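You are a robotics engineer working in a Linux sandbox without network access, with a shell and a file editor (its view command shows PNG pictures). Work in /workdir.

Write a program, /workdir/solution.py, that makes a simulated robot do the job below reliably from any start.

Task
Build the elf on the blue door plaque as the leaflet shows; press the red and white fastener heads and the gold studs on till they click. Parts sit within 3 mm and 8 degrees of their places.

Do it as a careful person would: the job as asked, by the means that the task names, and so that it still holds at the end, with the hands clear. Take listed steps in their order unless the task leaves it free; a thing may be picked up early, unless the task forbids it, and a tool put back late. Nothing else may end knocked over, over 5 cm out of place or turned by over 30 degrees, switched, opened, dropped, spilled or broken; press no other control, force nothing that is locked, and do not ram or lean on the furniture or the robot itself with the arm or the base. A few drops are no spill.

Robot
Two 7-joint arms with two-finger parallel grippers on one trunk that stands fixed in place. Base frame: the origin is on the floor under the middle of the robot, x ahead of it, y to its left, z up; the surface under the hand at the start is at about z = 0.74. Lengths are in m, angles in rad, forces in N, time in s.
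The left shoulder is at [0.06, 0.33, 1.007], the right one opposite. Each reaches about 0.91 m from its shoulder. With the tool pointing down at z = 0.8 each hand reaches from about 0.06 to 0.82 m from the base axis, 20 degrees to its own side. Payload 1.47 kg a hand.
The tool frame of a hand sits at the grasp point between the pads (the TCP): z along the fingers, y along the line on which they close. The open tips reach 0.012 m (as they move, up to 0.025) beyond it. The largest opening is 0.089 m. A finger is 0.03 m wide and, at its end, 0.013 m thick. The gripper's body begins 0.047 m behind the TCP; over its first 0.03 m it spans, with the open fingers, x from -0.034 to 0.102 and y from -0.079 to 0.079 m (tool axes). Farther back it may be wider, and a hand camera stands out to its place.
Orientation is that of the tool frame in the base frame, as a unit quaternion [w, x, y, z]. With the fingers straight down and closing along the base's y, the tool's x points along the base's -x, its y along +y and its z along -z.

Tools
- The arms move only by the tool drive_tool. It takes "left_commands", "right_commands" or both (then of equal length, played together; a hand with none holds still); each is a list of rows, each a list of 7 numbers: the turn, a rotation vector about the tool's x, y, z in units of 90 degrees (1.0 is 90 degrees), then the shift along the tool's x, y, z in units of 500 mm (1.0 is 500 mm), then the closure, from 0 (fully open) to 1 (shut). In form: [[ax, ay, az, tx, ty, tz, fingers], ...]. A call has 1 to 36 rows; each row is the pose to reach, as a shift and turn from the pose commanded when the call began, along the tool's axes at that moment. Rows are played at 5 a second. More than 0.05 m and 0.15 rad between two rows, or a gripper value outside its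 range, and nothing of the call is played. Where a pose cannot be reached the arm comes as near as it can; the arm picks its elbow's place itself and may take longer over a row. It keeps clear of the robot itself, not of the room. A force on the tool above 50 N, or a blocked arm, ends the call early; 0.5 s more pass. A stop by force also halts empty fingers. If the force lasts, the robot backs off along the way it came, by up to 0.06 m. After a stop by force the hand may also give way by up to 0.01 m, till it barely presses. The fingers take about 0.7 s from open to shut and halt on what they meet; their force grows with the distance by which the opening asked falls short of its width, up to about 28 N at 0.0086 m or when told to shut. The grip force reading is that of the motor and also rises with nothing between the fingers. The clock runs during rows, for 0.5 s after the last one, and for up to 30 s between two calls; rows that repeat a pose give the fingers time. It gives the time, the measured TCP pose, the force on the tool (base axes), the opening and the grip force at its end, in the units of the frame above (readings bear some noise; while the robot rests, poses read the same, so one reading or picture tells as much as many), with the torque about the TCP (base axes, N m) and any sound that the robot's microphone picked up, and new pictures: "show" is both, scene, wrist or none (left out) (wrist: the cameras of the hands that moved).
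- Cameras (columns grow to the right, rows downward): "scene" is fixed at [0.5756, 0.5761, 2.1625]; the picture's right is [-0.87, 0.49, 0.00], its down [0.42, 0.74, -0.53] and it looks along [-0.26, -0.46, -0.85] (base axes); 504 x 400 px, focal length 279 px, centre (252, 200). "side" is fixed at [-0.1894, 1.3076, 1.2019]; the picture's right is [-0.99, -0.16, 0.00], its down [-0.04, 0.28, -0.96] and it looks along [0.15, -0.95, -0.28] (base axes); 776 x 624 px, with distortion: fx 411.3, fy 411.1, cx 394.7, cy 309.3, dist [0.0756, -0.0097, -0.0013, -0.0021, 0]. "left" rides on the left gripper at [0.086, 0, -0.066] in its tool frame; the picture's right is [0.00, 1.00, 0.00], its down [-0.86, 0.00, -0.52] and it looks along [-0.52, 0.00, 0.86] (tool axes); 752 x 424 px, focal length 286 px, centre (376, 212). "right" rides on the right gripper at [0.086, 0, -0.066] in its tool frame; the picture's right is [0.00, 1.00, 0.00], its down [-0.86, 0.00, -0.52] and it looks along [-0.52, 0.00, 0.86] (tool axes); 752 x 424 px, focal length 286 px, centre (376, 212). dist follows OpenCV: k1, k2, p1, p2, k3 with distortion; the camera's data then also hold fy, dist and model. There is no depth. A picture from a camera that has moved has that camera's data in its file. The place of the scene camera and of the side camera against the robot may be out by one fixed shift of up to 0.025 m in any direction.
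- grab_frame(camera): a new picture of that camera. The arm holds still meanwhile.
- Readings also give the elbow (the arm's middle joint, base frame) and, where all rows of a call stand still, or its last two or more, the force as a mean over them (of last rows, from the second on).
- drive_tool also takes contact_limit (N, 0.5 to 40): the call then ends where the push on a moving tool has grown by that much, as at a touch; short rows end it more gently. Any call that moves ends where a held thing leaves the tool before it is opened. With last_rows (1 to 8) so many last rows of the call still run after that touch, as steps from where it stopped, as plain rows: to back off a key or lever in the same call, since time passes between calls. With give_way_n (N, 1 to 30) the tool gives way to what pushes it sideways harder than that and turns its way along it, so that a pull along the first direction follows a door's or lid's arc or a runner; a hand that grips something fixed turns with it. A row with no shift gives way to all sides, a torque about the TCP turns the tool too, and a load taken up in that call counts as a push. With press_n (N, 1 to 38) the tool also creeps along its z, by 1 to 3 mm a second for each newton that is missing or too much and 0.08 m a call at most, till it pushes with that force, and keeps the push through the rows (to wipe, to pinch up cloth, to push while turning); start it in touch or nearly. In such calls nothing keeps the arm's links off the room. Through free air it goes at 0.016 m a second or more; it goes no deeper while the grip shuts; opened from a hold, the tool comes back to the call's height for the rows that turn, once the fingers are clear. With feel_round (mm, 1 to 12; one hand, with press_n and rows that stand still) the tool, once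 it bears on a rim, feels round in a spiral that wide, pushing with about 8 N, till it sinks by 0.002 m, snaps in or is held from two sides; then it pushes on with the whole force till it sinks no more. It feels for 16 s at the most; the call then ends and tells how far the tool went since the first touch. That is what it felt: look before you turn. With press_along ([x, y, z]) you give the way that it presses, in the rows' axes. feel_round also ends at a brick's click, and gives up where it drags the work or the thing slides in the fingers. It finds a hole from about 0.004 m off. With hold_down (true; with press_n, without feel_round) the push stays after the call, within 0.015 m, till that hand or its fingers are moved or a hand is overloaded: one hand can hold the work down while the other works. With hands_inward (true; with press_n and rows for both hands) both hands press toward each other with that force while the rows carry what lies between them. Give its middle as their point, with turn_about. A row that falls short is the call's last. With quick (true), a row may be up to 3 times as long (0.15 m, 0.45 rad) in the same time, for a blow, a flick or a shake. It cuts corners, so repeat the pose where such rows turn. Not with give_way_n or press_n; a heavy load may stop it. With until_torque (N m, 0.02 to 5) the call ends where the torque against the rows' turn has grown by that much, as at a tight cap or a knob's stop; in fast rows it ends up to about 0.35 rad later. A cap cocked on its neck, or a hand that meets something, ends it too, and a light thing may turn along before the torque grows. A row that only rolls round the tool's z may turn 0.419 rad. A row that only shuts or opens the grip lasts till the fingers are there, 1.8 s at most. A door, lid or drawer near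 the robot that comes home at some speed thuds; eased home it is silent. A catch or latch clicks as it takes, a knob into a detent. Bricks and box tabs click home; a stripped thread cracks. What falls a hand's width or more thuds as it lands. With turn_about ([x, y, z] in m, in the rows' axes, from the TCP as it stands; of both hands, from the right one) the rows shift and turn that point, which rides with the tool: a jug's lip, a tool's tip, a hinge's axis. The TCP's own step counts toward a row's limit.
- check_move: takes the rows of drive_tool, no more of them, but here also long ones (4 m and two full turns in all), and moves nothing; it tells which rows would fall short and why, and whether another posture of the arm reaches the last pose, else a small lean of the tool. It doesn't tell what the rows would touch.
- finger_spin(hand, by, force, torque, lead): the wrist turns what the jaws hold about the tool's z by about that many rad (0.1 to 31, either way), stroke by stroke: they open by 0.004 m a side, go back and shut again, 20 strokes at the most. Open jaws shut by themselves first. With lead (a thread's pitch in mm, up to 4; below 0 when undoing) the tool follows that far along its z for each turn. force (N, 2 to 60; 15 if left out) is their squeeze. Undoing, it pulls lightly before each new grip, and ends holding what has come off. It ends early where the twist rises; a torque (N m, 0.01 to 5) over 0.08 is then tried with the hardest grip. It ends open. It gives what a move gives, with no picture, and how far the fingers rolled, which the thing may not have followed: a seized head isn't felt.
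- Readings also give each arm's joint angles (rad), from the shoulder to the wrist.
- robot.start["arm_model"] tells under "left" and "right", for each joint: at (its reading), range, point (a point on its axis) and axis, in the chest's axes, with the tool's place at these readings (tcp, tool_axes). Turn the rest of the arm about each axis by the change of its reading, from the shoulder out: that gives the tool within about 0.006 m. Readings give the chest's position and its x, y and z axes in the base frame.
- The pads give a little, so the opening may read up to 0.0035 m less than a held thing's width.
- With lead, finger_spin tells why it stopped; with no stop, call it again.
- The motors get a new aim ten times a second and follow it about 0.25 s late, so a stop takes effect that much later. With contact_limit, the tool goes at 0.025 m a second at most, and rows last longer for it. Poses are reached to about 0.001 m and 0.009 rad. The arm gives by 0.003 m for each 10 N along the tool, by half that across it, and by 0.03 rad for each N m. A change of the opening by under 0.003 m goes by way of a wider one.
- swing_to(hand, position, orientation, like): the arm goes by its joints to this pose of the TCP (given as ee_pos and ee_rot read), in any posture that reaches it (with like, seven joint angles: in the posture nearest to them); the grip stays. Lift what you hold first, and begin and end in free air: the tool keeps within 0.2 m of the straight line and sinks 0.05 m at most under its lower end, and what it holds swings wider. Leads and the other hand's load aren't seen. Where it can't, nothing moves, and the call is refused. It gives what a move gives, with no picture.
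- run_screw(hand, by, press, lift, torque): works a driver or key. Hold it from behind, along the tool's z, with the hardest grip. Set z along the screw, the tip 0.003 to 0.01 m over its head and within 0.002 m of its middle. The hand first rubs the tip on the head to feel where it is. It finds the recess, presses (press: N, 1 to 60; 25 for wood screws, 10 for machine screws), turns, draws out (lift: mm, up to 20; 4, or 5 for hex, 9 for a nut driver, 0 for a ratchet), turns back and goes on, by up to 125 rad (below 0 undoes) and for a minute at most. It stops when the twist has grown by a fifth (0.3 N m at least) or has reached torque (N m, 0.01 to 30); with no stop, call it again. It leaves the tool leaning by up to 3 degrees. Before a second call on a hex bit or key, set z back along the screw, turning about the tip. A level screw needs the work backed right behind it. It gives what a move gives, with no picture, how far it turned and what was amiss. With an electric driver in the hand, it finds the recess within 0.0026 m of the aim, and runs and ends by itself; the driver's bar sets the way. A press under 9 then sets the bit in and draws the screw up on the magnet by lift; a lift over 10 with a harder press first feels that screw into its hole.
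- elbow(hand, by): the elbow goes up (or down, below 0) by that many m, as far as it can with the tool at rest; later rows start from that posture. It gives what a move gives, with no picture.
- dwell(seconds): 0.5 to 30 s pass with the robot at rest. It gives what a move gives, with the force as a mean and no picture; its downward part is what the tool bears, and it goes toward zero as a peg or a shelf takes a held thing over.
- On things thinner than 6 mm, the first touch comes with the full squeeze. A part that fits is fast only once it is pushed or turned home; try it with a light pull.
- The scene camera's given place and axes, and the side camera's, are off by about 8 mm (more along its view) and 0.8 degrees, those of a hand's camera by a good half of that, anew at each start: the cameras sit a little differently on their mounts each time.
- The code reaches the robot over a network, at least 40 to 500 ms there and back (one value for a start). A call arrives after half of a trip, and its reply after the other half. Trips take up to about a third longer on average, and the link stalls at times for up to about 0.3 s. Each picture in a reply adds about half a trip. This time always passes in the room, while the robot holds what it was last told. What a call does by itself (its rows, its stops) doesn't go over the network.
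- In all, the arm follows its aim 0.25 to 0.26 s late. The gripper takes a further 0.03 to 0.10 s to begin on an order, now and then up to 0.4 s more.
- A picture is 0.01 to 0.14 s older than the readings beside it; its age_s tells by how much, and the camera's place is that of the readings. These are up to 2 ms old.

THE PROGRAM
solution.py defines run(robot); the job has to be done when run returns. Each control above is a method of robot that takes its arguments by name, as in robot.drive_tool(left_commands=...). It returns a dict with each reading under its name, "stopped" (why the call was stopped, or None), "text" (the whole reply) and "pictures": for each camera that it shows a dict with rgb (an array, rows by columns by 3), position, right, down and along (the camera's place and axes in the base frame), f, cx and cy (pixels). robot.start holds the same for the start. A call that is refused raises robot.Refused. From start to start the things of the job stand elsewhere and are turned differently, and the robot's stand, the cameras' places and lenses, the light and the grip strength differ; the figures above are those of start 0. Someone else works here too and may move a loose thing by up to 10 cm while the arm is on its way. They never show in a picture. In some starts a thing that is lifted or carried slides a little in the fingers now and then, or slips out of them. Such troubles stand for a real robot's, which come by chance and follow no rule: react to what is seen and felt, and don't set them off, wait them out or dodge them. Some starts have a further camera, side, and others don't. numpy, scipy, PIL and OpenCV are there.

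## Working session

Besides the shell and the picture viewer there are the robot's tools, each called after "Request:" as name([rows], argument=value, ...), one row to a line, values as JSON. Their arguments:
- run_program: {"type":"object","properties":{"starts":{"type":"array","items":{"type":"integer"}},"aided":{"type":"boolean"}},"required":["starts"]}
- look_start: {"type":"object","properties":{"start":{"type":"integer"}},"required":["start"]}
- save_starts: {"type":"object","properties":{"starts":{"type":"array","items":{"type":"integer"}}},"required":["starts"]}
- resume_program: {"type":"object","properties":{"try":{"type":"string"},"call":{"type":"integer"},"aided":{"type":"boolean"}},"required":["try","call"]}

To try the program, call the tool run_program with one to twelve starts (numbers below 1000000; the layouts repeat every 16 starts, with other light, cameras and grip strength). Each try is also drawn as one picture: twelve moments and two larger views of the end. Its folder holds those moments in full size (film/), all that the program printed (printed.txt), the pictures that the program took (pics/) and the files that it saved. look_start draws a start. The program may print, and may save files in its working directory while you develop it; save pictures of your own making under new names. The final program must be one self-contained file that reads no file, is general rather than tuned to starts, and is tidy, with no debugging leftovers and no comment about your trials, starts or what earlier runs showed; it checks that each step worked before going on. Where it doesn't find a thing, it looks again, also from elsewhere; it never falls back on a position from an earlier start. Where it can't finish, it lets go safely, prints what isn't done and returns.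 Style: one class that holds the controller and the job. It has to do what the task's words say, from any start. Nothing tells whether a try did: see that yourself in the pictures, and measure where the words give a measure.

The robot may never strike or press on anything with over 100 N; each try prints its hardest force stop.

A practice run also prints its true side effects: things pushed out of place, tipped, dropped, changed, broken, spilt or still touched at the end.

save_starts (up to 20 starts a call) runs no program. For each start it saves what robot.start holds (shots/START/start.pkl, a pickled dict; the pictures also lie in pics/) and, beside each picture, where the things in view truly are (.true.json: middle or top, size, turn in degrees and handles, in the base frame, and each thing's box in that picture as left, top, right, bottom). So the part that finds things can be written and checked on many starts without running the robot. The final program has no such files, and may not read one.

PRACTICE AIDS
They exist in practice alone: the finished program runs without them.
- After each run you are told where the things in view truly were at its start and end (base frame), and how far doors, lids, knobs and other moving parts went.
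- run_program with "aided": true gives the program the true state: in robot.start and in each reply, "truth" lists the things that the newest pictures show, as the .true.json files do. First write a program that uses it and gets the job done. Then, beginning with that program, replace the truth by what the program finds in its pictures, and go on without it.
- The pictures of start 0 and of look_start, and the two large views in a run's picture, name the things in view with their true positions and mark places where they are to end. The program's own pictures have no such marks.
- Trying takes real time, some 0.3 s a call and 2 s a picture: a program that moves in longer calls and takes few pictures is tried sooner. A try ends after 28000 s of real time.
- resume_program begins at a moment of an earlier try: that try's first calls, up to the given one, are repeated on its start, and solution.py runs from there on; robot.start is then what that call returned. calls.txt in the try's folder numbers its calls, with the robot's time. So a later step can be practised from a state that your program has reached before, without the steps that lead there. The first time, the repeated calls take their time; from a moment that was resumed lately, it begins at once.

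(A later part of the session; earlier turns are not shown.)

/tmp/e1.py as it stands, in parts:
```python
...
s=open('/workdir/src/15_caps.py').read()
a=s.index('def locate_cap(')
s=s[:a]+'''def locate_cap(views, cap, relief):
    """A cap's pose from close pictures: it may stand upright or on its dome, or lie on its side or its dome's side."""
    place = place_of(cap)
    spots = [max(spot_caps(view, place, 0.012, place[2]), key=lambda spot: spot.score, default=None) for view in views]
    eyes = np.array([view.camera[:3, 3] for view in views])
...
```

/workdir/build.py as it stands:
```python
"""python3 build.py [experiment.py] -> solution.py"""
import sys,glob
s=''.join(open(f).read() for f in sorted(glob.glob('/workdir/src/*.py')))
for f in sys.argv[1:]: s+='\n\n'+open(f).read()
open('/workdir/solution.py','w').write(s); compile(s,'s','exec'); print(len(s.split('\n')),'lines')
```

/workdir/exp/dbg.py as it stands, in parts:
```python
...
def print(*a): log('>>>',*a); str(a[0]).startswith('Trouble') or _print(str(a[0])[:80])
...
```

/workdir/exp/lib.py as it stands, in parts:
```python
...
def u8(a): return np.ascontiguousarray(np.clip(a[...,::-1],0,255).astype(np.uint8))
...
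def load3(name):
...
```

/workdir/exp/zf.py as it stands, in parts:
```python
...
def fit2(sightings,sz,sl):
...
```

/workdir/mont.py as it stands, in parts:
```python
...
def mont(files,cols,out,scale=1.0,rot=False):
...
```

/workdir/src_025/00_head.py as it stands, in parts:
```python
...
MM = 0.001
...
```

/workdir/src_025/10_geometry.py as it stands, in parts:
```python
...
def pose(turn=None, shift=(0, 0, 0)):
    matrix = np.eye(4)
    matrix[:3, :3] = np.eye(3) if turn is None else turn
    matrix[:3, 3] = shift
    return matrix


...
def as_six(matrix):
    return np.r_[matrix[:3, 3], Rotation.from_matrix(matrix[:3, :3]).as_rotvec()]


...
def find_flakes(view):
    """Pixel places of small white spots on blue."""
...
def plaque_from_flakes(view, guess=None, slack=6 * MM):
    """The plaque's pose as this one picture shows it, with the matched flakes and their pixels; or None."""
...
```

```bash
cd /workdir; f(){ awk -F'[[|]' -v a=$2 -v b=$3 '$2>=a && $2<=b' runs/025_start$1/log.txt | grep -v "plaque \|squeeze" | cut -c1-$4; echo; }; f 114 109 121 100; f 118 77 171 140 | grep "PLAN\|>>>\|round\|DROP"
```

```text
[109|1190]  load 0.61 [0.3 0.7 0. ] [ 0. -0. -0.]
[109|1192] DROP red fastener head [680.8 -10.7 770.9] 0
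[110|1198]  load 0.46 [ 5.4 -0.1  1. ] [ 0. -0. -0.]
[110|1201]   drive [15, 6] err [0.8 0.4 4.7] w 12.1 stopped in row 7 (right hand): the force on the 
[110|1203]   drive [1, 6] err [ 0.3  0.3 15.8] w 12.1 stopped in row 5 (right hand): the force on th
[111|1206]  load 0.49 [0.4 0.2 0.1] [-0. -0. -0.]
[111|1210]   drive [1, 6] err [ 0.2  0.3 15.6] w 12.1 stopped in row 6 (right hand): the force on th
[112|1213]  load 0.41 [-0.4 -0.1 -0.1] [ 0. -0. -0.]
[112|1216]   drive [15, 6] err [0.2 0.  4.3] w 11.6 stopped in row 6 (right hand): the force on the 
[112|1218]   drive [1, 6] err [ 0.2  0.5 15.3] w 11.6 stopped in row 7 (right hand): the force on th
[113|1220]  load 0.43 [ 0.5 -0.   0.1] [ 0. -0. -0.]
[113|1226]   drive [1, 6] err [ 0.5  0.1 15.2] w 11.6 stopped in row 7 (right hand): the force on th
[114|1228]  load 0.43 [-0.1 -0.1 -0. ] [ 0. -0. -0.]
[114|1231]   drive [15, 6] err [-0.  -0.2  4.6] w 11.6 stopped in row 6 (right hand): the force on t
[114|1233]   drive [1, 6] err [ 0.3  0.3 15.6] w 11.6 stopped in row 7 (right hand): the force on th
[115|1236]  load 0.51 [-0.1  0.3 -0. ] [ 0. -0. -0.]
[115|1240]   drive [1, 6] err [ 0.5  0.5 15.9] w 11.6 stopped in row 7 (right hand): the force on th
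[115|1240] >>> Trouble: the red fastener head at the right shoulder doesn't go on.
[115|1249]   drive [15, 3] err [-0.3  0.   7. ] w 11.6 stopped in row 3 (right hand): the force on t
[117|1260]  cap red 0.84 [696.9 -66.  759.5] 0 ['red', 'red']
[117|1260] PLAN red fastener head right 0.7 w 14.0 ov 5.0 [139.8  10.    0. ] -> right shoulder [-10
[118|1266]  last 0.93 [-0.3  0.4 -0. ] [-0.1  0.1  0. ]
[118|1277]  held w 13.9 [-0.   0.  -0.1]
[119|1282]  load 0.69 [-0.3  1.2 -0.1] [-0. -0.  0.]
[119|1288]   drive [1, 6] err [ 0.2 -0.5  3.1] w 13.9  ['heard: snap']
[121|1300]  cap red 0.76 [ 909.8 -316.1  745.5] 0 ['red', 'red']
[121|1300] PLAN red fastener head right 3.1 w 14.0 ov 4.0 [-150.7   60.     0. ] -> left shoulder [-

[77|712] PLAN red fastener head right 0.6 w 14.0 ov 5.5 [55.1  0.   0. ] -> left hip [133.7   0.    0. ] 
[78|738] >>> Trouble: the red fastener head slipped out of the fingers.
[80|758] round [635.9  14.9 754. ] hea0.98 whi0.76 red0.93 red0.78 red0.91 gol0.87 whi0.73 gol0.87
[82|784] PLAN white fastener head left 1.2 w 14.0 ov 5.5 [85.  0.  0.] -> right knee [58.7  0.   0. ] 
[84|816] DROP white fastener head [674.8  69.  771.1] 0
[84|822] >>> Trouble: the white fastener head slipped out of the fingers.
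[86|829] round [678.9  75.5 754. ] hea0.98 red0.93 red0.78 red0.91 gol0.87 whi0.73 gol0.87 whi0.90
[88|848] PLAN white fastener head left 10.9 w 14.0 ov 6.0 [119.6   0.    0. ] -> rest [680.  113.8 761.4] 90 [-120.   20.    0.] 
[91|899] PLAN white fastener head left 10.9 w 14.0 ov 5.0 [-100.4  -10.     0. ] -> rest [680.  128.8 761.6] 105 [90. 65.  0.] 
[94|955] PLAN white fastener head left 9.9 w 14.0 ov 5.5 [ 95.2 -10.    0. ] -> rest [680.  113.8 761.4] 90 [-90.  10.   0.] 
[97|1011] PLAN white fastener head left 6.6 w 14.0 ov 2.5 [95.9 60.  -0. ] -> rest [680.  128.8 763.6] 15 [-120.  -15.    0.] 
[98|1042] >>> Trouble: the fingers don't get down beside the white fastener head.
[100|1050] round [679.6 114.5 761.8] hea0.98 red0.93 red0.78 red0.91 gol0.87 whi0.73 gol0.87 whi0.88
[102|1070] PLAN white fastener head left 9.7 w 14.0 ov 7.0 [-83.3 -10.    0. ] -> rest [680.  128.8 763.6] 15 [90. 65.  0.] 
[105|1128] PLAN white fastener head left 0.4 w 14.0 ov 5.5 [-97.4   0.    0. ] -> right knee [58.7  0.   0. ] 
[109|1185] PLAN gold stud right 1.2 w 14.0 ov 4.0 [-87.  30.  -0.] -> left ankle [-106.3   30.     0. ] 
[113|1232] PLAN white fastener head right 1.6 w 14.0 ov 5.5 [147.8   0.    0. ] -> left elbow [-31.3   0.    0. ] 
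[114|1257] >>> Trouble: the white fastener head slipped out of the fingers.
[116|1264] round [ 543.9 -118.   754. ] hea0.98 red0.93 red0.78 red0.91 gol0.87 whi0.73 red0.92 whi0.88 whi0.74
[118|1280] PLAN white fastener head right 1.1 w 14.0 ov 5.0 [58.3 10.   0. ] -> left elbow [-46.3  10.    0. ] 
[122|1342] PLAN red fastener head right 11.9 w 14.0 ov 5.0 [165.2 -10.    0. ] -> rest [680.  -51.2 761.6] 105 [-90.  65.   0.] 
[123|1375] >>> Trouble: the fingers have no proper hold of the red fastener head.
[125|1382] round [ 455.  -466.7  749. ] hea0.98 red0.93 red0.78 red0.91 gol0.87 whi0.73 whi0.74 red0.84
[127|1398] PLAN red fastener head right 0.6 w 14.0 ov 5.5 [-176.7    0.     0. ] -> left hip [-46.3   0.    0. ] 
[131|1444] PLAN red fastener head right 0.9 w 14.0 ov 5.5 [-164.8    0.     0. ] -> left shoulder [103.7   0.    0. ] 
[135|1487] PLAN white fastener head right 1.8 w 14.0 ov 5.0 [-169.  -10.    0.] -> left knee [-31.3 -10.   -0. ] 
[139|1544] PLAN white fastener head left 6.5 w 14.0 ov 2.5 [66.3 60.   0. ] -> rest [680.  128.8 763.6] 15 [-120.  -15.    0.] 
[142|1611] PLAN white fastener head left 0.5 w 14.0 ov 5.5 [-108.4    0.     0. ] -> right elbow [58.7  0.   0. ] 
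[146|1661] PLAN red fastener head right 1.2 w 14.0 ov 5.0 [70.7 10.  -0. ] -> right shoulder [-46.3  10.    0. ] 
[150|1706] PLAN red fastener head right 13.3 w 14.0 ov 6.0 [67.7 60.   0. ] -> rest [ 695.  -201.2  764.6] 105 [120. -15.   0.] 
[153|1766] PLAN red fastener head right 10.2 w 14.0 ov 7.0 [-57. -30.   0.] -> rest [680.  -51.2 761.4] 90 [ 90. -10.   0.] 
[156|1827] PLAN red fastener head right 6.6 w 14.0 ov 2.5 [-87.8  60.    0. ] -> rest [515.  -21.2 763.6] 15 [180. -15.   0.] 
[159|1884] PLAN red fastener head left 0.6 w 14.0 ov 5.5 [132.2   0.    0. ] -> right hip [-151.3    0.     0. ] 
[163|1930] PLAN gold stud right 1.5 w 14.0 ov 4.0 [104.  30.   0.] -> right ankle [178.7  30.    0. ] 
[167|1978] PLAN head left 2.2 w 12.0 ov 9.0 [152.7  38.9   4.6] -> head [68.7 45.   0. ] lift 0.5
[171|2019] >>> The elf is built.
```

```bash
cd /workdir; cat exp/e_drop.py exp/m_flat.py exp/m_cap.py
```

```text
class Y(X):
    def put_on(s,P):
        sh=s.load.shape; h=s.load.hand; r=s.rng; pf,pc,most=MODE
        if s.tried.count(sh.kind)<most*count_kind(s,sh) and r.random()<(pf if sh.flat and (sh.kind!='head' or not pc) else .7 if sh.flat else pc):
            s.tried.append(sh.kind); a,b=s.tool(h),s.tool_for(s.plaque@P.aim)
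            T=moved(b,(a-b)[:3,3]*(0 if r.random()<.4 else r.random()**2))
            if not sh.flat and r.random()<.6:
                T=moved(b,apply(s.plaque,r.uniform(-1,1,2)*(.11,.12)-(0,.03))-(s.plaque@P.aim)[:3,3])
                if strain(h,clear_of_table(T,s.load))>.9: T=b
            if sh.flat and not sh.knob and r.random()<.35:
                y,t,_=tool_angles(a); Q=[pose(tool_turn(y+d,-50*DEG if t>10*DEG else 80*DEG),T[:3,3]) for d in np.arange(0,6.2,.3)]
                Q=np.array([clear_of_table(q,s.load) for q in Q]); k=strain(h,Q)
                if k.min()<.8: T=Q[k.argmin()]
            s.travel(h,T); at=s.tool(h)@s.load.pose
            log('DROP',sh.name,at[:3,3]*1e3,'%.0f'%(slope_of(at)/DEG)); note(what='drop',name=sh.name,pose=at,plaque=s.plaque,seated=[x.name for x in chain(*s.steps) if x.done]); s.set_opening(h,s.width(h)+.02); s.set_opening(h,0)
            s.check_load(h)
        super().put_on(P)
    def search(s,seats):
        s.vain+=1
        if s.vain>2:
            log('GIVE UP',[x.name for x in seats]); s.vain=0
            if seats[0].shape.flat: raise SystemExit
            for x in seats: x.done=True
            raise RuntimeError('skipped')
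        super().search(seats)
    def let_go(s):
        if s.tag=='hover': s.vain=0
        super().let_go()
    def persist(s,task,tries,*a):
        if a and not a[0][0].shape.flat and not MODE[1]: return True
        return super().persist(task,tries+(30*(not a[0][0].shape.flat)+6 if a else 0),*a)
def count_kind(s,sh): return sum(x.shape.kind==sh.kind for x in chain(*s.steps))
def run(robot):
    b=Y(robot); b.tried=[]; b.vain=0; b.rng=np.random.default_rng(int(abs(robot.start['left_ee_pos'][0])*1e4))
    try: b.build()
    except SystemExit: _print('gave up')
    finally: b.save(); log('cpu %.0f'%time.process_time())
MODE=(.65,0,2)
MODE=(0,.8,2)
```

```bash
cd /workdir; printf 'MODE=(.55,0,1); LIMIT[0]=1500\n' > exp/m_flat.py; python3 build.py exp/dbg.py exp/e_drop.py exp/m_flat.py; python3 -c "import ast;ast.parse(open('solution.py').read())"
```

```text
2375 lines
```

Request:
run_program(starts=[128,129,132,135,137,138,141,142], aided=true)

```text
start 128: the program ran to its end; ended at 974 s after 443 calls; force stops 0; side effects: none; picture: runs/026_start128/film.png
truly, at the start (base frame, m): door plaque middle [0.552, 0.025, 0.756], turned -90.0 degrees; elf hand middle [0.39, -0.24, 0.749], turned -3.0 degrees; elf boot middle [0.688, -0.406, 0.749], turned 49.0 degrees; elf hand middle [0.528, 0.512, 0.748], turned -119.0 degrees; elf boot middle [0.553, 0.242, 0.753], turned -108.0 degrees; elf sleeve middle [0.416, -0.376, 0.749], turned 162.0 degrees; elf sleeve middle [0.768, 0.02, 0.743], turned -87.0 degrees; elf thigh middle [0.393, 0.332, 0.743], turned 69.0 degrees; elf thigh middle [0.429, 0.458, 0.752], turned -58.0 degrees; elf tunic middle [0.619, -0.233, 0.763], turned -177.0 degrees; elf head middle [0.739, 0.386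, 0.757], turned 100.0 degrees; fastener head middle [0.443, -0.328, 0.751], turned 47.0 degrees; fastener head middle [0.36, -0.135, 0.745], turned -31.0 degrees; fastener head middle [0.55, -0.149, 0.751], turned -105.0 degrees; fastener head middle [0.424, -0.123, 0.745], turned 28.0 degrees; fastener head middle [0.454, -0.28, 0.751], turned 144.0 degrees
truly, at the end (base frame, m): door plaque middle [0.55, 0.026, 0.756], turned -90.0 degrees; elf hand middle [0.535, -0.057, 0.762], turned -90.0 degrees; elf boot middle [0.432, -0.019, 0.762], turned -90.0 degrees; elf hand middle [0.536, 0.109, 0.762], turned -91.0 degrees; elf boot middle [0.433, 0.071, 0.762], turned -90.0 degrees; elf sleeve middle [0.571, 0.075, 0.757], turned -71.0 degrees; elf sleeve middle [0.57, -0.024, 0.757], turned -110.0 degrees; elf thigh middle [0.483, 0.053, 0.757], turned -16.0 degrees; elf thigh middle [0.483, -0.002, 0.757], turned -164.0 degrees; elf tunic middle [0.539, 0.026, 0.767], turned -90.0 degrees; elf head middle [0.642, 0.033, 0.774], turned -90.0 degrees; fastener head middle [0.443, -0.328, 0.751], turned 47.0 degrees; fastener head middle [0.36, -0.135, 0.745], turned -31.0 degrees; fastener head middle [0.55, -0.149, 0.751], turned -105.0 degrees; fastener head middle [0.424, -0.123, 0.745], turned 28.0 degrees; fastener head middle [0.454, -0.28, 0.751], turned 144.0 degrees
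Not done: red fastener head at the right shoulder, red fastener head at the left

start 129: the program ran to its end; ended at 1037 s after 520 calls; force stops 0; side effects: none; picture: runs/026_start129/film.png
truly, at the start (base frame, m): door plaque middle [0.602, 0.075, 0.756], turned -90.0 degrees; elf hand middle [0.61, -0.401, 0.743], turned -98.0 degrees; elf boot middle [0.72, -0.32, 0.757], turned 80.0 degrees; elf hand middle [0.561, 0.454, 0.758], turned -143.0 degrees; elf boot middle [0.612, 0.277, 0.749], turned -66.0 degrees; elf sleeve middle [0.474, -0.239, 0.749], turned -131.0 degrees; elf sleeve middle [0.456, 0.359, 0.749], turned 55.0 degrees; elf thigh middle [0.456, 0.259, 0.748], turned 47.0 degrees; elf thigh middle [0.476, 0.562, 0.743], turned 112.0 degrees; elf tunic middle [0.643, -0.146, 0.761], turned 174.0 degrees; elf head middle [0.724, 0.434, 0.762], turned 127.0 degrees; fastener head middle [0.534, -0.34, 0.751], turned -139.0 degrees; fastener head middle [0.75, -0.073, 0.745], turned 177.0 degrees; fastener head middle [0.811, -0.222, 0.745], turned 136.0 degrees; fastener head middle [0.548, -0.22, 0.751], turned -133.0 degrees; fastener head middle [0.409, -0.137, 0.745], turned 61.0 degrees
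truly, at the end (base frame, m): door plaque middle [0.601, 0.076, 0.756], turned -90.0 degrees; elf hand middle [0.586, -0.007, 0.762], turned -90.0 degrees; elf boot middle [0.483, 0.03, 0.762], turned -90.0 degrees; elf hand middle [0.587, 0.158, 0.762], turned -90.0 degrees; elf boot middle [0.484, 0.121, 0.762], turned -90.0 degrees; elf sleeve middle [0.621, 0.125, 0.757], turned -70.0 degrees; elf sleeve middle [0.621, 0.026, 0.757], turned -110.0 degrees; elf thigh middle [0.534, 0.048, 0.757], turned 15.0 degrees; elf thigh middle [0.535, 0.103, 0.757], turned 163.0 degrees; elf tunic middle [0.59, 0.076, 0.767], turned -91.0 degrees; elf head middle [0.693, 0.083, 0.774], turned -90.0 degrees; fastener head middle [0.534, -0.34, 0.751], turned -139.0 degrees; fastener head middle [0.75, -0.073, 0.745], turned 177.0 degrees; fastener head middle [0.548, -0.22, 0.751], turned -133.0 degrees; fastener head middle [0.409, -0.137, 0.745], turned 61.0 degrees; fastener head middle [0.738, -0.179, 0.751], turned -144.0 degrees
The right hand doesn't sit as it should.
Not done: red fastener head at the right shoulder, red fastener head at the left

start 132: the program ran to its end; ended at 1096 s after 484 calls; force stops 0; side effects: none; picture: runs/026_start132/film.png
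truly, at the start (base frame, m): door plaque middle [0.654, 0.035, 0.756], turned -88.0 degrees; elf hand middle [0.525, -0.341, 0.749], turned 68.0 degrees; elf boot middle [0.768, -0.437, 0.747], turned -30.0 degrees; elf hand middle [0.605, 0.52, 0.746], turned 178.0 degrees; elf boot middle [0.654, 0.28, 0.758], turned -68.0 degrees; elf sleeve middle [0.637, -0.396, 0.754], turned -28.0 degrees; elf sleeve middle [0.761, 0.259, 0.754], turned -62.0 degrees; elf thigh middle [0.53, 0.3, 0.758], turned 102.0 degrees; elf thigh middle [0.499, 0.395, 0.751], turned 172.0 degrees; elf tunic middle [0.725, -0.227, 0.763], turned -103.0 degrees; elf head middle [0.811, 0.373, 0.758], turned 91.0 degrees; fastener head middle [0.587, -0.467, 0.745], turned -124.0 degrees; fastener head middle [0.655, -0.256, 0.751], turned 112.0 degrees; fastener head middle [0.587, -0.264, 0.751], turned -84.0 degrees; fastener head middle [0.646, -0.463, 0.745], turned 65.0 degrees; fastener head middle [0.851, -0.143, 0.745], turned -141.0 degrees
truly, at the end (base frame, m): door plaque middle [0.654, 0.035, 0.756], turned -88.0 degrees; elf hand middle [0.643, -0.048, 0.762], turned -88.0 degrees; elf boot middle [0.539, -0.014, 0.762], turned -89.0 degrees; elf hand middle [0.637, 0.117, 0.762], turned -88.0 degrees; elf boot middle [0.535, 0.076, 0.762], turned -88.0 degrees; elf sleeve middle [0.677, -0.014, 0.757], turned 72.0 degrees; elf sleeve middle [0.672, 0.085, 0.757], turned 112.0 degrees; elf thigh middle [0.589, 0.006, 0.757], turned -162.0 degrees; elf thigh middle [0.586, 0.06, 0.757], turned 165.0 degrees; elf tunic middle [0.643, 0.035, 0.767], turned -88.0 degrees; elf head middle [0.746, 0.047, 0.774], turned -87.0 degrees; fastener head middle [0.587, -0.467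, 0.745], turned -124.0 degrees; fastener head middle [0.655, -0.256, 0.751], turned 112.0 degrees; fastener head middle [0.587, -0.264, 0.751], turned -84.0 degrees; fastener head middle [0.608, -0.193, 0.751], turned -11.0 degrees; fastener head middle [0.523, -0.414, 0.751], turned 21.0 degrees
Not done: red fastener head at the right shoulder, red fastener head at the left

start 135: the program ran to its end; ended at 586 s after 303 calls; force stops 0; side effects: none; picture: runs/026_start135/film.png
truly, at the start (base frame, m): door plaque middle [0.658, -0.07, 0.756], turned -91.0 degrees; elf hand middle [0.609, -0.272, 0.756], turned -126.0 degrees; elf boot middle [0.735, -0.502, 0.749], turned 94.0 degrees; elf hand middle [0.508, 0.414, 0.743], turned 88.0 degrees; elf boot middle [0.691, 0.165, 0.757], turned -87.0 degrees; elf sleeve middle [0.501, -0.39, 0.749], turned -88.0 degrees; elf sleeve middle [0.834, 0.198, 0.749], turned 113.0 degrees; elf thigh middle [0.673, 0.264, 0.749], turned -137.0 degrees; elf thigh middle [0.6, 0.325, 0.755], turned -165.0 degrees; elf tunic middle [0.795, -0.359, 0.758], turned -105.0 degrees; elf head middle [0.815, 0.352, 0.76], turned -53.0 degrees; fastener head middle [0.599, -0.374, 0.751], turned -2.0 degrees; fastener head middle [0.546, -0.56, 0.745], turned 63.0 degrees; fastener head middle [0.62, -0.549, 0.745], turned 177.0 degrees; fastener head middle [0.498, -0.545, 0.745], turned 164.0 degrees; fastener head middle [0.654, -0.552, 0.745], turned 59.0 degrees
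truly, at the end (base frame, m): door plaque middle [0.658, -0.07, 0.756], turned -91.0 degrees; elf hand middle [0.609, -0.272, 0.756], turned -126.0 degrees; elf boot middle [0.735, -0.502, 0.749], turned 94.0 degrees; elf hand middle [0.508, 0.414, 0.743], turned 88.0 degrees; elf boot middle [0.691, 0.165, 0.757], turned -87.0 degrees; elf sleeve middle [0.677, -0.12, 0.757], turned 69.0 degrees; elf sleeve middle [0.678, -0.021, 0.757], turned 109.0 degrees; elf thigh middle [0.591, -0.041, 0.757], turned 163.0 degrees; elf thigh middle [0.591, -0.1, 0.77], turned 15.0 degrees; elf tunic middle [0.795, -0.359, 0.758], turned -105.0 degrees; elf head middle [0.815, 0.352, 0.76], turned -53.0 degrees; fastener head middle [0.599, -0.374, 0.751], turned -2.0 degrees; fastener head middle [0.546, -0.56, 0.745], turned 63.0 degrees; fastener head middle [0.498, -0.545, 0.745], turned 164.0 degrees; fastener head middle [0.503, -0.234, 0.751], turned -121.0 degrees; fastener head middle [0.524, -0.446, 0.751], turned -178.0 degrees
gave up

start 137: the program ran to its end; ended at 241 s after 115 calls; force stops 0; side effects: none; picture: runs/026_start137/film.png
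truly, at the start (base frame, m): door plaque middle [0.562, 0.127, 0.756], turned -89.0 degrees; elf hand middle [0.759, -0.146, 0.743], turned -16.0 degrees; elf boot middle [0.472, -0.25, 0.749], turned -172.0 degrees; elf hand middle [0.511, 0.523, 0.758], turned -155.0 degrees; elf boot middle [0.609, 0.363, 0.749], turned -145.0 degrees; elf sleeve middle [0.48, -0.347, 0.743], turned 124.0 degrees; elf sleeve middle [0.724, 0.374, 0.746], turned 118.0 degrees; elf thigh middle [0.418, 0.363, 0.755], turned -116.0 degrees; elf thigh middle [0.381, 0.466, 0.748], turned 8.0 degrees; elf tunic middle [0.6, -0.097, 0.763], turned -30.0 degrees; elf head middle [0.683, 0.595, 0.756], turned 105.0 degrees; fastener head middle [0.374, -0.253, 0.745], turned 40.0 degrees; fastener head middle [0.522, -0.144, 0.751], turned 47.0 degrees; fastener head middle [0.384, -0.339, 0.745], turned 155.0 degrees; fastener head middle [0.603, -0.307, 0.751], turned 146.0 degrees; fastener head middle [0.358, 0.029, 0.745], turned -10.0 degrees
truly, at the end (base frame, m): door plaque middle [0.562, 0.127, 0.756], turned -89.0 degrees; elf hand middle [0.759, -0.146, 0.743], turned -16.0 degrees; elf boot middle [0.472, -0.25, 0.749], turned -172.0 degrees; elf hand middle [0.511, 0.523, 0.758], turned -155.0 degrees; elf boot middle [0.609, 0.363, 0.749], turned -145.0 degrees; elf sleeve middle [0.48, -0.347, 0.743], turned 124.0 degrees; elf sleeve middle [0.724, 0.374, 0.746], turned 118.0 degrees; elf thigh middle [0.418, 0.363, 0.755], turned -116.0 degrees; elf thigh middle [0.381, 0.466, 0.748], turned 8.0 degrees; elf tunic middle [0.6, -0.097, 0.763], turned -30.0 degrees; elf head middle [0.683, 0.595, 0.756], turned 105.0 degrees; fastener head middle [0.374, -0.253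, 0.745], turned 40.0 degrees; fastener head middle [0.522, -0.144, 0.751], turned 47.0 degrees; fastener head middle [0.384, -0.339, 0.745], turned 155.0 degrees; fastener head middle [0.603, -0.307, 0.751], turned 146.0 degrees; fastener head middle [0.358, 0.029, 0.745], turned -10.0 degrees
Not done: right thigh, left thigh, right sleeve, left sleeve, tunic, right boot,

start 138: the program ran to its end; ended at 995 s after 447 calls; force stops 0; side effects: none; picture: runs/026_start138/film.png
truly, at the start (base frame, m): door plaque middle [0.674, 0.122, 0.756], turned -88.0 degrees; elf hand middle [0.531, -0.227, 0.749], turned -69.0 degrees; elf boot middle [0.749, -0.299, 0.749], turned 69.0 degrees; elf hand middle [0.527, 0.386, 0.758], turned -106.0 degrees; elf boot middle [0.679, 0.359, 0.756], turned -102.0 degrees; elf sleeve middle [0.541, -0.387, 0.743], turned -169.0 degrees; elf sleeve middle [0.852, 0.426, 0.743], turned 116.0 degrees; elf thigh middle [0.619, 0.582, 0.746], turned -10.0 degrees; elf thigh middle [0.488, 0.569, 0.748], turned 76.0 degrees; elf tunic middle [0.766, -0.135, 0.763], turned -180.0 degrees; elf head middle [0.76, 0.551, 0.758], turned -173.0 degrees; fastener head middle [0.499, -0.046, 0.751], turned 127.0 degrees; fastener head middle [0.652, -0.197, 0.751], turned -100.0 degrees; fastener head middle [0.577, -0.081, 0.751], turned -45.0 degrees; fastener head middle [0.602, -0.191, 0.751], turned 30.0 degrees; fastener head middle [0.638, -0.287, 0.751], turned -2.0 degrees
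truly, at the end (base frame, m): door plaque middle [0.674, 0.122, 0.756], turned -88.0 degrees; elf hand middle [0.531, -0.227, 0.749], turned -69.0 degrees; elf boot middle [0.749, -0.299, 0.749], turned 69.0 degrees; elf hand middle [0.527, 0.386, 0.758], turned -106.0 degrees; elf boot middle [0.679, 0.359, 0.756], turned -102.0 degrees; elf sleeve middle [0.692, 0.172, 0.757], turned -68.0 degrees; elf sleeve middle [0.696, 0.074, 0.757], turned 72.0 degrees; elf thigh middle [0.613, 0.088, 0.77], turned -161.0 degrees; elf thigh middle [0.606, 0.147, 0.757], turned 166.0 degrees; elf tunic middle [0.766, -0.135, 0.763], turned -180.0 degrees; elf head middle [0.76, 0.551, 0.758], turned -173.0 degrees; fastener head middle [0.499, -0.046, 0.751], turned 127.0 degrees; fastener head middle [0.652, -0.197, 0.751], turned -100.0 degrees; fastener head middle [0.577, -0.081, 0.751], turned -45.0 degrees; fastener head middle [0.602, -0.191, 0.751], turned 30.0 degrees; fastener head middle [0.638, -0.287, 0.751], turned -2.0 degrees
gave up

start 141: the program ran to its end; ended at 1014 s after 434 calls; force stops 0; side effects: none; picture: runs/026_start141/film.png
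truly, at the start (base frame, m): door plaque middle [0.614, 0.027, 0.756], turned -90.0 degrees; elf hand middle [0.499, -0.298, 0.749], turned 146.0 degrees; elf boot middle [0.441, -0.44, 0.747], turned -32.0 degrees; elf hand middle [0.543, 0.288, 0.749], turned 158.0 degrees; elf boot middle [0.452, 0.433, 0.751], turned -12.0 degrees; elf sleeve middle [0.534, -0.174, 0.749], turned -146.0 degrees; elf sleeve middle [0.547, 0.482, 0.747], turned 139.0 degrees; elf thigh middle [0.769, 0.226, 0.749], turned -3.0 degrees; elf thigh middle [0.434, 0.29, 0.746], turned 86.0 degrees; elf tunic middle [0.773, -0.37, 0.756], turned -97.0 degrees; elf head middle [0.728, 0.464, 0.758], turned 132.0 degrees; fastener head middle [0.59, -0.373, 0.751], turned 80.0 degrees; fastener head middle [0.411, -0.252, 0.745], turned 49.0 degrees; fastener head middle [0.559, -0.123, 0.745], turned -117.0 degrees; fastener head middle [0.715, -0.178, 0.751], turned -170.0 degrees; fastener head middle [0.591, -0.267, 0.751], turned 167.0 degrees
truly, at the end (base frame, m): door plaque middle [0.614, 0.027, 0.756], turned -90.0 degrees; elf hand middle [0.599, -0.056, 0.762], turned -90.0 degrees; elf boot middle [0.497, -0.019, 0.762], turned -90.0 degrees; elf hand middle [0.599, 0.11, 0.762], turned -91.0 degrees; elf boot middle [0.496, 0.071, 0.762], turned -90.0 degrees; elf sleeve middle [0.633, 0.076, 0.757], turned -70.0 degrees; elf sleeve middle [0.634, -0.023, 0.757], turned -109.0 degrees; elf thigh middle [0.548, -0.001, 0.757], turned 16.0 degrees; elf thigh middle [0.547, 0.054, 0.757], turned -17.0 degrees; elf tunic middle [0.602, 0.027, 0.767], turned -89.0 degrees; elf head middle [0.705, 0.035, 0.774], turned -89.0 degrees; fastener head middle [0.59, -0.373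, 0.751], turned 80.0 degrees; fastener head middle [0.411, -0.252, 0.745], turned 49.0 degrees; fastener head middle [0.557, -0.122, 0.745], turned -125.0 degrees; fastener head middle [0.715, -0.178, 0.751], turned -170.0 degrees; fastener head middle [0.591, -0.267, 0.751], turned 167.0 degrees
Not done: red fastener head at the right shoulder, red fastener head at the left

start 142: the program ran to its end; ended at 1477 s after 888 calls; force stops 0; side effects: none; picture: runs/026_start142/film.png
truly, at the start (base frame, m): door plaque middle [0.559, -0.032, 0.756], turned -88.0 degrees; elf hand middle [0.429, -0.253, 0.749], turned -91.0 degrees; elf boot middle [0.69, -0.481, 0.747], turned -7.0 degrees; elf hand middle [0.523, 0.352, 0.758], turned -145.0 degrees; elf boot middle [0.588, 0.205, 0.758], turned -5.0 degrees; elf sleeve middle [0.443, -0.508, 0.743], turned 96.0 degrees; elf sleeve middle [0.771, 0.26, 0.743], turned 160.0 degrees; elf thigh middle [0.414, 0.159, 0.748], turned -43.0 degrees; elf thigh middle [0.41, 0.333, 0.749], turned -55.0 degrees; elf tunic middle [0.553, -0.322, 0.761], turned -9.0 degrees; elf head middle [0.661, 0.418, 0.76], turned 13.0 degrees; fastener head middle [0.429, -0.413, 0.751], turned 48.0 degrees; fastener head middle [0.377, -0.516, 0.745], turned -24.0 degrees; fastener head middle [0.431, -0.337, 0.751], turned 39.0 degrees; fastener head middle [0.426, -0.372, 0.751], turned 162.0 degrees; fastener head middle [0.497, -0.262, 0.751], turned 19.0 degrees
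truly, at the end (base frame, m): door plaque middle [0.559, -0.033, 0.756], turned -88.0 degrees; elf hand middle [0.548, -0.117, 0.762], turned -88.0 degrees; elf boot middle [0.443, -0.083, 0.762], turned -87.0 degrees; elf hand middle [0.541, 0.049, 0.762], turned -88.0 degrees; elf boot middle [0.439, 0.007, 0.762], turned -88.0 degrees; elf sleeve middle [0.577, 0.017, 0.757], turned -68.0 degrees; elf sleeve middle [0.58, -0.082, 0.757], turned 73.0 degrees; elf thigh middle [0.491, -0.008, 0.757], turned 166.0 degrees; elf thigh middle [0.493, -0.063, 0.757], turned 18.0 degrees; elf tunic middle [0.547, -0.034, 0.767], turned -88.0 degrees; elf head middle [0.65, -0.021, 0.774], turned -87.0 degrees; fastener head middle [0.429, -0.413, 0.751], turned 48.0 degrees; fastener head middle [0.377, -0.516, 0.745], turned -24.0 degrees; fastener head middle [0.431, -0.337, 0.751], turned 39.0 degrees; fastener head middle [0.426, -0.372, 0.751], turned 162.0 degrees; fastener head middle [0.497, -0.262, 0.751], turned 19.0 degrees
Not done: red fastener head at the right shoulder, red fastener head at the left
```

```bash
cd /workdir; cut -c1-170 runs/026_start137/log.txt | head -30; for s in 135 138; do echo == $s; grep "PLAN\|>>>\|round\|DROP\|GIVE\|inspect" runs/026_start$s/log.txt | cut -c1-150 | uniq -f2 | tail -42; done
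```

```text
[0|2] SWING left [ 1.  -0.7 -0.6  2.2 -0.3  1.6 -2.6] [ 0.8 -0.6 -0.5  2.2 -0.2  1.5 -2.7] [ 379.   265.2 1088.6]
[0|5] SWING right [ 0.7 -0.2  0.   1.9  0.   1.4 -2.5] [ 0.7 -0.2  0.   1.9  0.   1.4 -2.5] [ 386.4  -64.7 1081.1]
[14|75] >>> Trouble: the right camera's pictures of the plaque don't agree.
[14|78] SWING left [-0.2 -0.1 -0.2  2.1 -0.   1.1  0. ] [-0.3 -0.1 -0.1  2.1 -0.   1.1  0. ] [460.8 499.5 980.2]
[14|80] SWING right [ 0.1  0.6  0.5  1.7  0.6  0.8 -1.7] [ 0.1  0.6  0.5  1.7  0.6  0.8 -1.7] [572.3  64.4 901.5]
[29|151] >>> Trouble: the right camera's pictures of the plaque don't agree.
[29|155] SWING left [-0.8 -0.1  0.3  2.1  0.   1.1 -0. ] [-0.4 -0.1  0.   2.1  0.   1.1 -0. ] [460.4 500.7 981.1]
[29|157] SWING right [-0.1  0.6  0.7  1.7  0.5  0.8 -1.6] [ 0.1  0.6  0.5  1.7  0.6  0.8 -1.7] [571.4  63.6 899.5]
[44|234] >>> Trouble: the right camera's pictures of the plaque don't agree.
[44|241] >>> Not done: right thigh, left thigh, right sleeve, left sleeve, tunic, right boot, left boot, right hand, left hand, red fastener head at the right shoulder, r
[44|241] cpu 19
== 135
[31|224] >>> Trouble: the sleeve slipped out of the fingers.
[33|230] round [ 677.4 -115.6  754. ] sle1.00 han1.00 hea0.99 boo0.97 han0.94 tun0.93 whi0.91 red0.89 red0.89 red0.87 whi0.86 gol0.83 gol0.80 whi0.71 
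[35|238] inspect sleeve 1.00 [ 697.3 -158.7  759.8] slope 1
[35|238] PLAN sleeve right 0.8 w 27.9 ov 4.4 [117.8  14.6   1. ] -> right sleeve [-100.2   15.     0. ] lift 0.5
[36|258] DROP sleeve [ 677.3 -121.1  794.3] 0
[36|260] >>> Trouble: the sleeve slipped out of the fingers.
[38|265] round [ 678.3 -115.9  754. ] sle1.00 han1.00 hea0.99 boo0.97 han0.94 tun0.93 whi0.91 red0.89 red0.89 red0.87 whi0.86 gol0.83 gol0.80 whi0.71 
[40|272] inspect sleeve 0.92 [ 677.6 -120.   759.7] slope 1
[40|272] PLAN sleeve right 1.2 w 27.9 ov 4.4 [-99.9  14.9  -1.5] -> right sleeve [-100.2   15.     0. ] lift 0.5
[44|304] inspect thigh 0.99 [600.4 324.2 757.1] slope 10
[44|304] PLAN thigh left 2.7 w 33.8 ov 4.4 [-164.4   10.3    0.9] -> right thigh [15.7  0.   0. ] lift 0.5
[45|326] DROP thigh [591.6 -98.1 793.5] 0
[45|328] >>> Trouble: the thigh slipped out of the fingers.
[47|341] round [ 579.5 -101.7  754. ] sle1.00 hea0.99 boo0.97 han0.94 tun0.93 whi0.91 red0.89 red0.89 red0.87 gol0.80 whi0.71 boo0.84 red0.92 whi0.82 
[49|355] inspect sleeve 1.00 [834.5 197.4 751.7] slope 1
[49|355] PLAN sleeve left 4.0 w 60.6 ov 3.0 [-157.6   29.3   -0.4] -> left sleeve [-160.9   30.     0. ] lift 2.5
[53|384] round [832.8 198.4 752. ] hea0.99 boo0.97 han0.94 tun0.93 whi0.91 red0.89 red0.89 red0.87 gol0.80 whi0.71 boo0.84 red0.92 whi0.82 han0.91 gol
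[55|390] round [767.7 138.9 754. ] hea0.99 boo0.97 han0.94 tun0.93 whi0.91 red0.89 red0.89 red0.87 gol0.80 whi0.71 red0.92 whi0.82 han0.91 gol0.79 whi
[57|398] round [767.7 348.9 754. ] boo0.97 han0.94 tun0.93 whi0.91 red0.89 red0.89 red0.87 gol0.80 whi0.71 red0.92 whi0.82 han0.91 gol0.79 whi0.71 boo
[59|410] round [767.7 -71.1 754. ] boo0.97 han0.94 tun0.93 whi0.91 red0.89 red0.89 red0.87 gol0.80 whi0.71 red0.92 whi0.82 han0.91 gol0.79 whi0.71 boo
[61|422] round [547.7 138.9 754. ] boo0.97 han0.94 tun0.93 whi0.91 red0.89 red0.89 red0.87 gol0.80 whi0.71 red0.92 whi0.82 han0.91 gol0.79 whi0.71 boo
[63|429] round [547.7 348.9 754. ] boo0.97 han0.94 tun0.93 whi0.91 red0.89 red0.89 red0.87 gol0.80 whi0.71 red0.92 whi0.82 gol0.79 whi0.71 boo0.99 hea
[65|440] round [547.7 -71.1 754. ] boo0.97 han0.94 tun0.93 whi0.91 red0.89 red0.89 red0.87 gol0.80 whi0.71 red0.92 whi0.82 gol0.79 whi0.71 boo0.99 hea
[67|449] round [ 767.7 -281.1  754. ] boo0.97 han0.94 whi0.91 red0.89 red0.89 red0.87 gol0.80 whi0.71 red0.92 whi0.82 gol0.79 whi0.71 boo0.99 hea0.98 
[69|456] round [ 547.7 -281.1  754. ] boo0.97 whi0.91 red0.89 red0.89 red0.87 whi0.71 whi0.82 boo0.99 hea0.98 han0.94 tun0.86 han0.95 red0.86 gol0.84 
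[71|464] round [ 767.7 -491.1  754. ] red0.89 red0.87 whi0.82 boo0.99 hea0.98 han0.94 tun0.86 han0.95 red0.86 gol0.84 gol0.81 whi0.75 boo0.99 whi0.89 
[73|470] round [ 547.7 -491.1  754. ] boo0.99 hea0.98 han0.94 tun0.86 han0.95 gol0.84 gol0.81 whi0.75 boo0.99 whi0.89 red0.91 red0.90 red0.89 red0.88 
[73|470] >>> Trouble: no thigh is to be seen.
[75|480] round [832.8 198.4 752. ] boo0.99 hea0.98 han0.94 tun0.86 han0.95 gol0.84 gol0.81 whi0.75 boo0.99 whi0.89 red0.91 red0.90 red0.89 red0.88 whi
[79|493] round [767.7 138.9 754. ] hea0.98 han0.94 tun0.86 han0.95 gol0.84 gol0.81 whi0.75 boo0.99 whi0.89 red0.91 red0.90 red0.89 red0.88 whi0.82 whi
[81|500] round [767.7 348.9 754. ] han0.94 tun0.86 han0.95 gol0.84 gol0.81 whi0.75 boo0.99 whi0.89 red0.91 red0.90 red0.89 red0.88 whi0.82 whi0.78 boo
[83|512] round [767.7 -71.1 754. ] han0.94 tun0.86 han0.95 gol0.84 gol0.81 whi0.75 boo0.99 whi0.89 red0.91 red0.90 red0.89 red0.88 whi0.82 whi0.78 boo
[85|524] round [547.7 138.9 754. ] han0.94 tun0.86 han0.95 gol0.84 gol0.81 whi0.75 boo0.99 whi0.89 red0.91 red0.90 red0.89 red0.88 whi0.82 whi0.78 boo
[87|531] round [547.7 348.9 754. ] tun0.86 han0.95 gol0.84 gol0.81 whi0.75 boo0.99 whi0.89 red0.91 red0.90 red0.89 red0.88 whi0.82 whi0.78 boo0.99 hea
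[89|543] round [547.7 -71.1 754. ] tun0.86 han0.95 gol0.84 gol0.81 whi0.75 boo0.99 whi0.89 red0.91 red0.90 red0.89 red0.88 whi0.82 whi0.78 boo0.99 hea
[91|552] round [ 767.7 -281.1  754. ] han0.95 gol0.84 gol0.81 whi0.75 boo0.99 whi0.89 red0.91 red0.90 red0.89 red0.88 whi0.82 whi0.78 boo0.99 hea0.99 
[93|560] round [ 547.7 -281.1  754. ] boo0.99 whi0.89 red0.90 red0.89 red0.88 whi0.82 whi0.78 boo0.99 hea0.99 han0.96 tun0.91 han0.92 whi0.87 red0.83 
[95|567] round [ 767.7 -491.1  754. ] red0.90 red0.88 whi0.82 boo0.99 hea0.99 han0.96 tun0.91 han0.92 whi0.87 red0.83 gol0.82 gol0.74 boo0.97 whi0.91 
[97|575] round [ 547.7 -491.1  754. ] boo0.99 hea0.99 han0.96 tun0.91 han0.92 whi0.87 gol0.82 gol0.74 boo0.97 whi0.91 whi0.91 red0.89 red0.88 red0.88 
[97|575] >>> Trouble: no thigh is to be seen.
[99|586] round [832.8 198.4 752. ] boo0.99 hea0.99 han0.96 tun0.91 han0.92 whi0.87 gol0.82 gol0.74 boo0.97 whi0.91 whi0.91 red0.89 red0.88 red0.88 red
[99|586] GIVE UP ['right thigh']
== 138
[81|573] round [783.8 -87.8 754. ] hea0.97 boo0.97 han0.94 red0.89 boo0.96 red0.87 han0.90 gol0.90 gol0.88 whi0.87 thi0.91 red0.89 tun0.82 red0.86 whi
[83|584] round [783.8 122.2 754. ] hea0.97 boo0.97 han0.94 red0.89 boo0.96 red0.87 han0.90 gol0.90 gol0.88 whi0.87 thi0.91 red0.89 tun0.82 red0.86 whi
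[85|600] round [563.8 -87.8 754. ] hea0.97 boo0.97 han0.94 boo0.96 han0.90 gol0.90 gol0.88 whi0.87 thi0.91 tun0.82 whi0.83 red0.93 red0.92 red0.91 whi
[87|609] round [563.8 122.2 754. ] hea0.97 boo0.97 han0.94 boo0.96 han0.90 gol0.90 gol0.88 whi0.87 tun0.82 whi0.83 red0.93 red0.92 red0.91 whi0.90 red
[89|623] round [ 783.8 -297.8  754. ] hea0.97 han0.94 boo0.96 han0.90 gol0.90 gol0.88 whi0.87 tun0.82 whi0.83 red0.93 red0.91 whi0.90 red0.87 boo0.94 
[91|634] round [783.8 332.2 754. ] hea0.97 han0.94 han0.90 gol0.90 gol0.88 whi0.87 tun0.82 whi0.83 red0.93 red0.91 whi0.90 red0.87 boo0.94 red0.85 boo
[93|644] round [ 563.8 -297.8  754. ] hea0.97 han0.90 tun0.82 whi0.83 red0.93 whi0.90 red0.87 boo0.94 boo0.97 han0.94 red0.93 red0.93 whi0.91 gol0.88 
[95|652] round [563.8 332.2 754. ] hea0.97 tun0.82 whi0.83 red0.93 whi0.90 red0.87 boo0.94 han0.94 red0.93 red0.93 whi0.91 gol0.88 gol0.86 han0.96 boo
[97|659] round [783.8 542.2 754. ] tun0.82 whi0.83 red0.93 whi0.90 red0.87 boo0.94 han0.94 red0.93 red0.93 whi0.91 gol0.88 gol0.86 han0.96 boo0.95 hea
[99|667] round [563.8 542.2 754. ] tun0.82 whi0.83 red0.93 whi0.90 red0.87 boo0.94 han0.94 red0.93 red0.93 whi0.91 gol0.88 gol0.86 han0.96 boo0.95 hea
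[99|667] >>> Trouble: no thigh is to be seen.
[101|675] round [703.1  17.1 759.5] tun0.82 red0.87 boo0.94 han0.94 red0.93 red0.93 whi0.91 gol0.88 gol0.86 han0.96 boo0.95 hea0.98 thi0.86 whi0.88 re
[103|683] >>> Trouble: the thigh isn't where it was.
[105|692] round [612.2  89.1 767.2] tun0.82 boo0.94 han0.94 red0.93 red0.93 whi0.91 gol0.88 gol0.86 han0.96 boo0.95 hea0.98 whi0.88 red0.88 whi0.85 th
[107|706] >>> Trouble: the thigh isn't where it was.
[109|721] round [613.6  87.6 770.6] tun0.82 boo0.94 han0.94 red0.93 red0.93 whi0.91 gol0.88 gol0.86 han0.96 boo0.95 hea0.98 red0.88 whi0.85 thi0.62 re
[111|734] >>> Trouble: the thigh isn't where it was.
[113|748] round [611.8  89.6 761. ] tun0.82 boo0.94 han0.94 red0.93 red0.93 whi0.91 gol0.88 gol0.86 han0.96 boo0.95 hea0.98 red0.88 whi0.85 thi0.71 re
[115|762] >>> Trouble: the thigh isn't where it was.
[117|777] round [613.6  88.3 768.9] tun0.82 boo0.94 han0.94 red0.93 red0.93 whi0.91 gol0.88 gol0.86 han0.96 boo0.95 hea0.98 red0.88 whi0.85 thi0.78 re
[119|784] round [613.6  88.3 768.9] tun0.82 boo0.94 han0.94 red0.93 red0.93 whi0.91 gol0.88 gol0.86 han0.96 boo0.95 hea0.98 red0.88 whi0.85 red0.87 wh
[121|793] round [563.8 122.2 754. ] tun0.82 boo0.94 han0.94 red0.93 red0.93 whi0.91 gol0.88 gol0.86 han0.96 boo0.95 hea0.98 red0.88 whi0.85 red0.87 wh
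[123|801] round [783.8 122.2 754. ] tun0.82 boo0.94 han0.94 red0.93 red0.93 whi0.91 gol0.88 gol0.86 han0.96 boo0.95 hea0.98 red0.88 whi0.85 red0.87 wh
[125|814] round [563.8 -87.8 754. ] tun0.82 boo0.94 han0.94 whi0.91 gol0.88 gol0.86 han0.96 boo0.95 hea0.98 red0.93 red0.92 red0.90 red0.89 whi0.88 wh
[127|820] round [783.8 -87.8 754. ] boo0.94 han0.94 whi0.91 gol0.88 gol0.86 han0.96 boo0.95 hea0.98 red0.93 red0.92 red0.89 whi0.72 tun0.81 whi0.85 re
[129|831] round [563.8 332.2 754. ] boo0.94 han0.94 whi0.91 gol0.88 gol0.86 hea0.98 red0.93 red0.92 red0.89 whi0.72 tun0.81 whi0.85 red0.85 whi0.82 ha
[131|838] round [783.8 332.2 754. ] boo0.94 han0.94 whi0.91 gol0.88 gol0.86 hea0.98 red0.93 red0.92 red0.89 whi0.72 tun0.81 whi0.85 red0.85 whi0.82 ha
[133|855] round [ 563.8 -297.8  754. ] boo0.94 hea0.98 red0.93 red0.92 whi0.72 tun0.81 whi0.85 whi0.82 han0.94 boo0.98 han0.93 whi0.93 gol0.92 red0.89
[135|862] round [ 783.8 -297.8  754. ] hea0.98 red0.93 red0.92 whi0.72 tun0.81 whi0.85 whi0.82 han0.94 boo0.98 han0.93 whi0.93 gol0.92 red0.89 gol0.88
[137|872] round [563.8 542.2 754. ] hea0.98 red0.93 red0.92 whi0.72 tun0.81 whi0.85 whi0.82 han0.94 boo0.98 han0.93 whi0.93 gol0.92 red0.89 gol0.88 bo
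[139|878] round [783.8 542.2 754. ] red0.93 red0.92 whi0.72 tun0.81 whi0.85 whi0.82 han0.94 boo0.98 han0.93 whi0.93 gol0.92 red0.89 gol0.88 boo0.93 re
[139|878] >>> Trouble: no thigh is to be seen.
[141|886] round [613.6  88.3 768.9] red0.92 whi0.72 tun0.81 whi0.85 whi0.82 han0.94 boo0.98 han0.93 whi0.93 gol0.92 red0.89 gol0.88 boo0.93 red0.89 he
[143|899] >>> Trouble: the thigh isn't where it was.
[145|914] round [613.8  88.1 768.9] red0.92 whi0.72 tun0.81 whi0.85 whi0.82 han0.94 boo0.98 han0.93 whi0.93 gol0.92 red0.89 gol0.88 boo0.93 red0.89 he
[147|928] >>> Trouble: the thigh isn't where it was.
[149|940] round [613.5  87.3 771. ] red0.92 whi0.72 tun0.81 whi0.82 han0.94 boo0.98 han0.93 whi0.93 gol0.92 red0.89 gol0.88 boo0.93 red0.89 hea0.99 th
[151|954] >>> Trouble: the thigh isn't where it was.
[153|968] round [611.7  89.4 760.9] red0.92 whi0.72 tun0.81 whi0.82 han0.94 boo0.98 han0.93 whi0.93 gol0.92 red0.89 gol0.88 boo0.93 red0.89 hea0.99 th
[155|981] >>> Trouble: the thigh isn't where it was.
[157|995] round [613.7  87.7 770.7] red0.92 whi0.72 tun0.81 whi0.82 han0.94 boo0.98 han0.93 whi0.93 gol0.92 red0.89 gol0.88 boo0.93 red0.89 hea0.99 th
[157|995] GIVE UP ['right thigh']
```

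```bash
cd /workdir; cat > exp/t1.py <<'E'
exec(open('exp/zf.py').read().split('for d in sorted')[0])
S,st=load3('026_start137'); ims=[]
for h,idx in(('left',range(5)),('right',range(9,14)),('right',range(24,29))):
    V=[S[i] for i in idx]; print([v.hand[0] for v in V])
    for v in V: v.camera=v.given
    P=st.plaque
    for slack in (30*MM,6*MM):
        sight=[(v,s) for v in V if (s:=plaque_from_flakes(v,P,slack))]
        print(h,slack,[len(s.pixels) for v,s in sight],[len(find_flakes(v)) for v in V],np.array([s.pose[:3,3]-st.plaque[:3,3] for v,s in sight]).ravel()*1e3)
        for sz,sl in ((1,1),(1e-6,1e-6)):
            m,p,sc=fit2(sight,sz,sl); print('  ',as_six(m)*1e3,as_six(p)*1e3,'%.2f'%sc)
        P=p
        for v in V: v.camera=v.given@m
    if idx[0]==9: ims=[u8(v.rgb)[::2,::2] for v in V]
mont(ims,3,'v/a.png')
E
./py exp/t1.py
```

```text
['l', 'l', 'l', 'l', 'l']
left 0.03 [57, 49, 48, 47, 44] [70, 53, 51, 47, 51] [-1.25 -4.    1.6  -2.53 -3.37  0.09  2.54 -2.74 -0.17  3.79  1.25  0.25 -1.02 -2.55  1.83]
   [  1.12   1.12   2.09  -7.05 -12.55  -3.52] [  561.31   126.52   753.28     0.63    -0.06 -1546.37] 0.15
   [  0.97   1.62   1.48  -5.83 -12.22  -3.07] [  561.37   126.61   754.       0.       0.   -1546.71] 0.21
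left 0.006 [57, 49, 48, 47, 44] [70, 53, 51, 47, 51] [-0.04  0.15  0.11 -0.09 -0.24 -0.13  0.14  0.04 -0.06  0.07 -0.18 -0.13  0.18  0.28 -0.2 ]
   [  1.12   1.12   2.09  -7.05 -12.55  -3.52] [  561.31   126.52   753.28     0.63    -0.06 -1546.37] 0.15
   [  0.97   1.62   1.48  -5.83 -12.22  -3.07] [  561.37   126.61   754.       0.       0.   -1546.71] 0.21
['r', 'r', 'r', 'r', 'r']
right 0.03 [55, 10, 28, 53] [65, 48, 48, 62, 55] [-5.66 -3.49  9.35  2.43  7.52 11.03 -4.37 -2.19  6.47 -4.33 -5.42  8.56]
   [ 6.12 -2.29  8.55 10.53 -0.93  0.51] [  561.68   128.3    754.98    -1.38    -0.18 -1549.64] 0.46
   [ 6.02 -2.38  9.32 10.64 -0.6  -1.67] [  561.66   128.38   754.       0.       0.   -1547.53] 0.48
right 0.006 [55, 48, 45, 55, 53] [65, 48, 48, 62, 55] [0.41 1.78 0.02 0.27 1.85 0.36 0.41 1.63 0.35 0.36 1.49 0.26 0.36 1.95 0.35]
   [ 5.97 -2.    8.7  11.8  -0.22 -2.46] [  561.71   128.33   754.91    -0.62    -0.54 -1546.91] 0.11
   [ 5.8  -2.33  9.47 11.45  0.12 -4.16] [  561.62   128.42   754.       0.       0.   -1545.21] 0.21
['r', 'r', 'r', 'r', 'r']
right 0.03 [57, 11, 9, 56] [65, 50, 46, 65, 57] [-5.72 -3.67  9.54  2.5   7.62 10.76 -5.05  1.46  2.5  -4.39 -5.3   8.51]
   [  5.84  -1.5    8.25  14.     0.65 -11.79] [  561.82   128.22   755.24     3.48    -0.26 -1537.9 ] 0.88
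   [  5.97  -1.69   9.57  13.96  -1.09 -12.58] [  561.5    128.57   754.       0.      -0.   -1536.95] 0.91
right 0.006 [57, 48, 45, 56, 56] [65, 50, 46, 65, 57] [ 0.16  1.74 -0.05  0.4   2.12  0.03  0.13  1.42  0.19  0.44  1.28  0.11  0.22  1.98  0.03]
   [ 5.92 -1.79  8.31 12.68  0.23 -5.05] [  561.82   128.26   755.29     0.12    -0.23 -1544.34] 0.10
   [ 5.7  -2.42  9.42 11.58  0.67 -6.6 ] [  561.7    128.41   754.       0.       0.   -1542.74] 0.27
```

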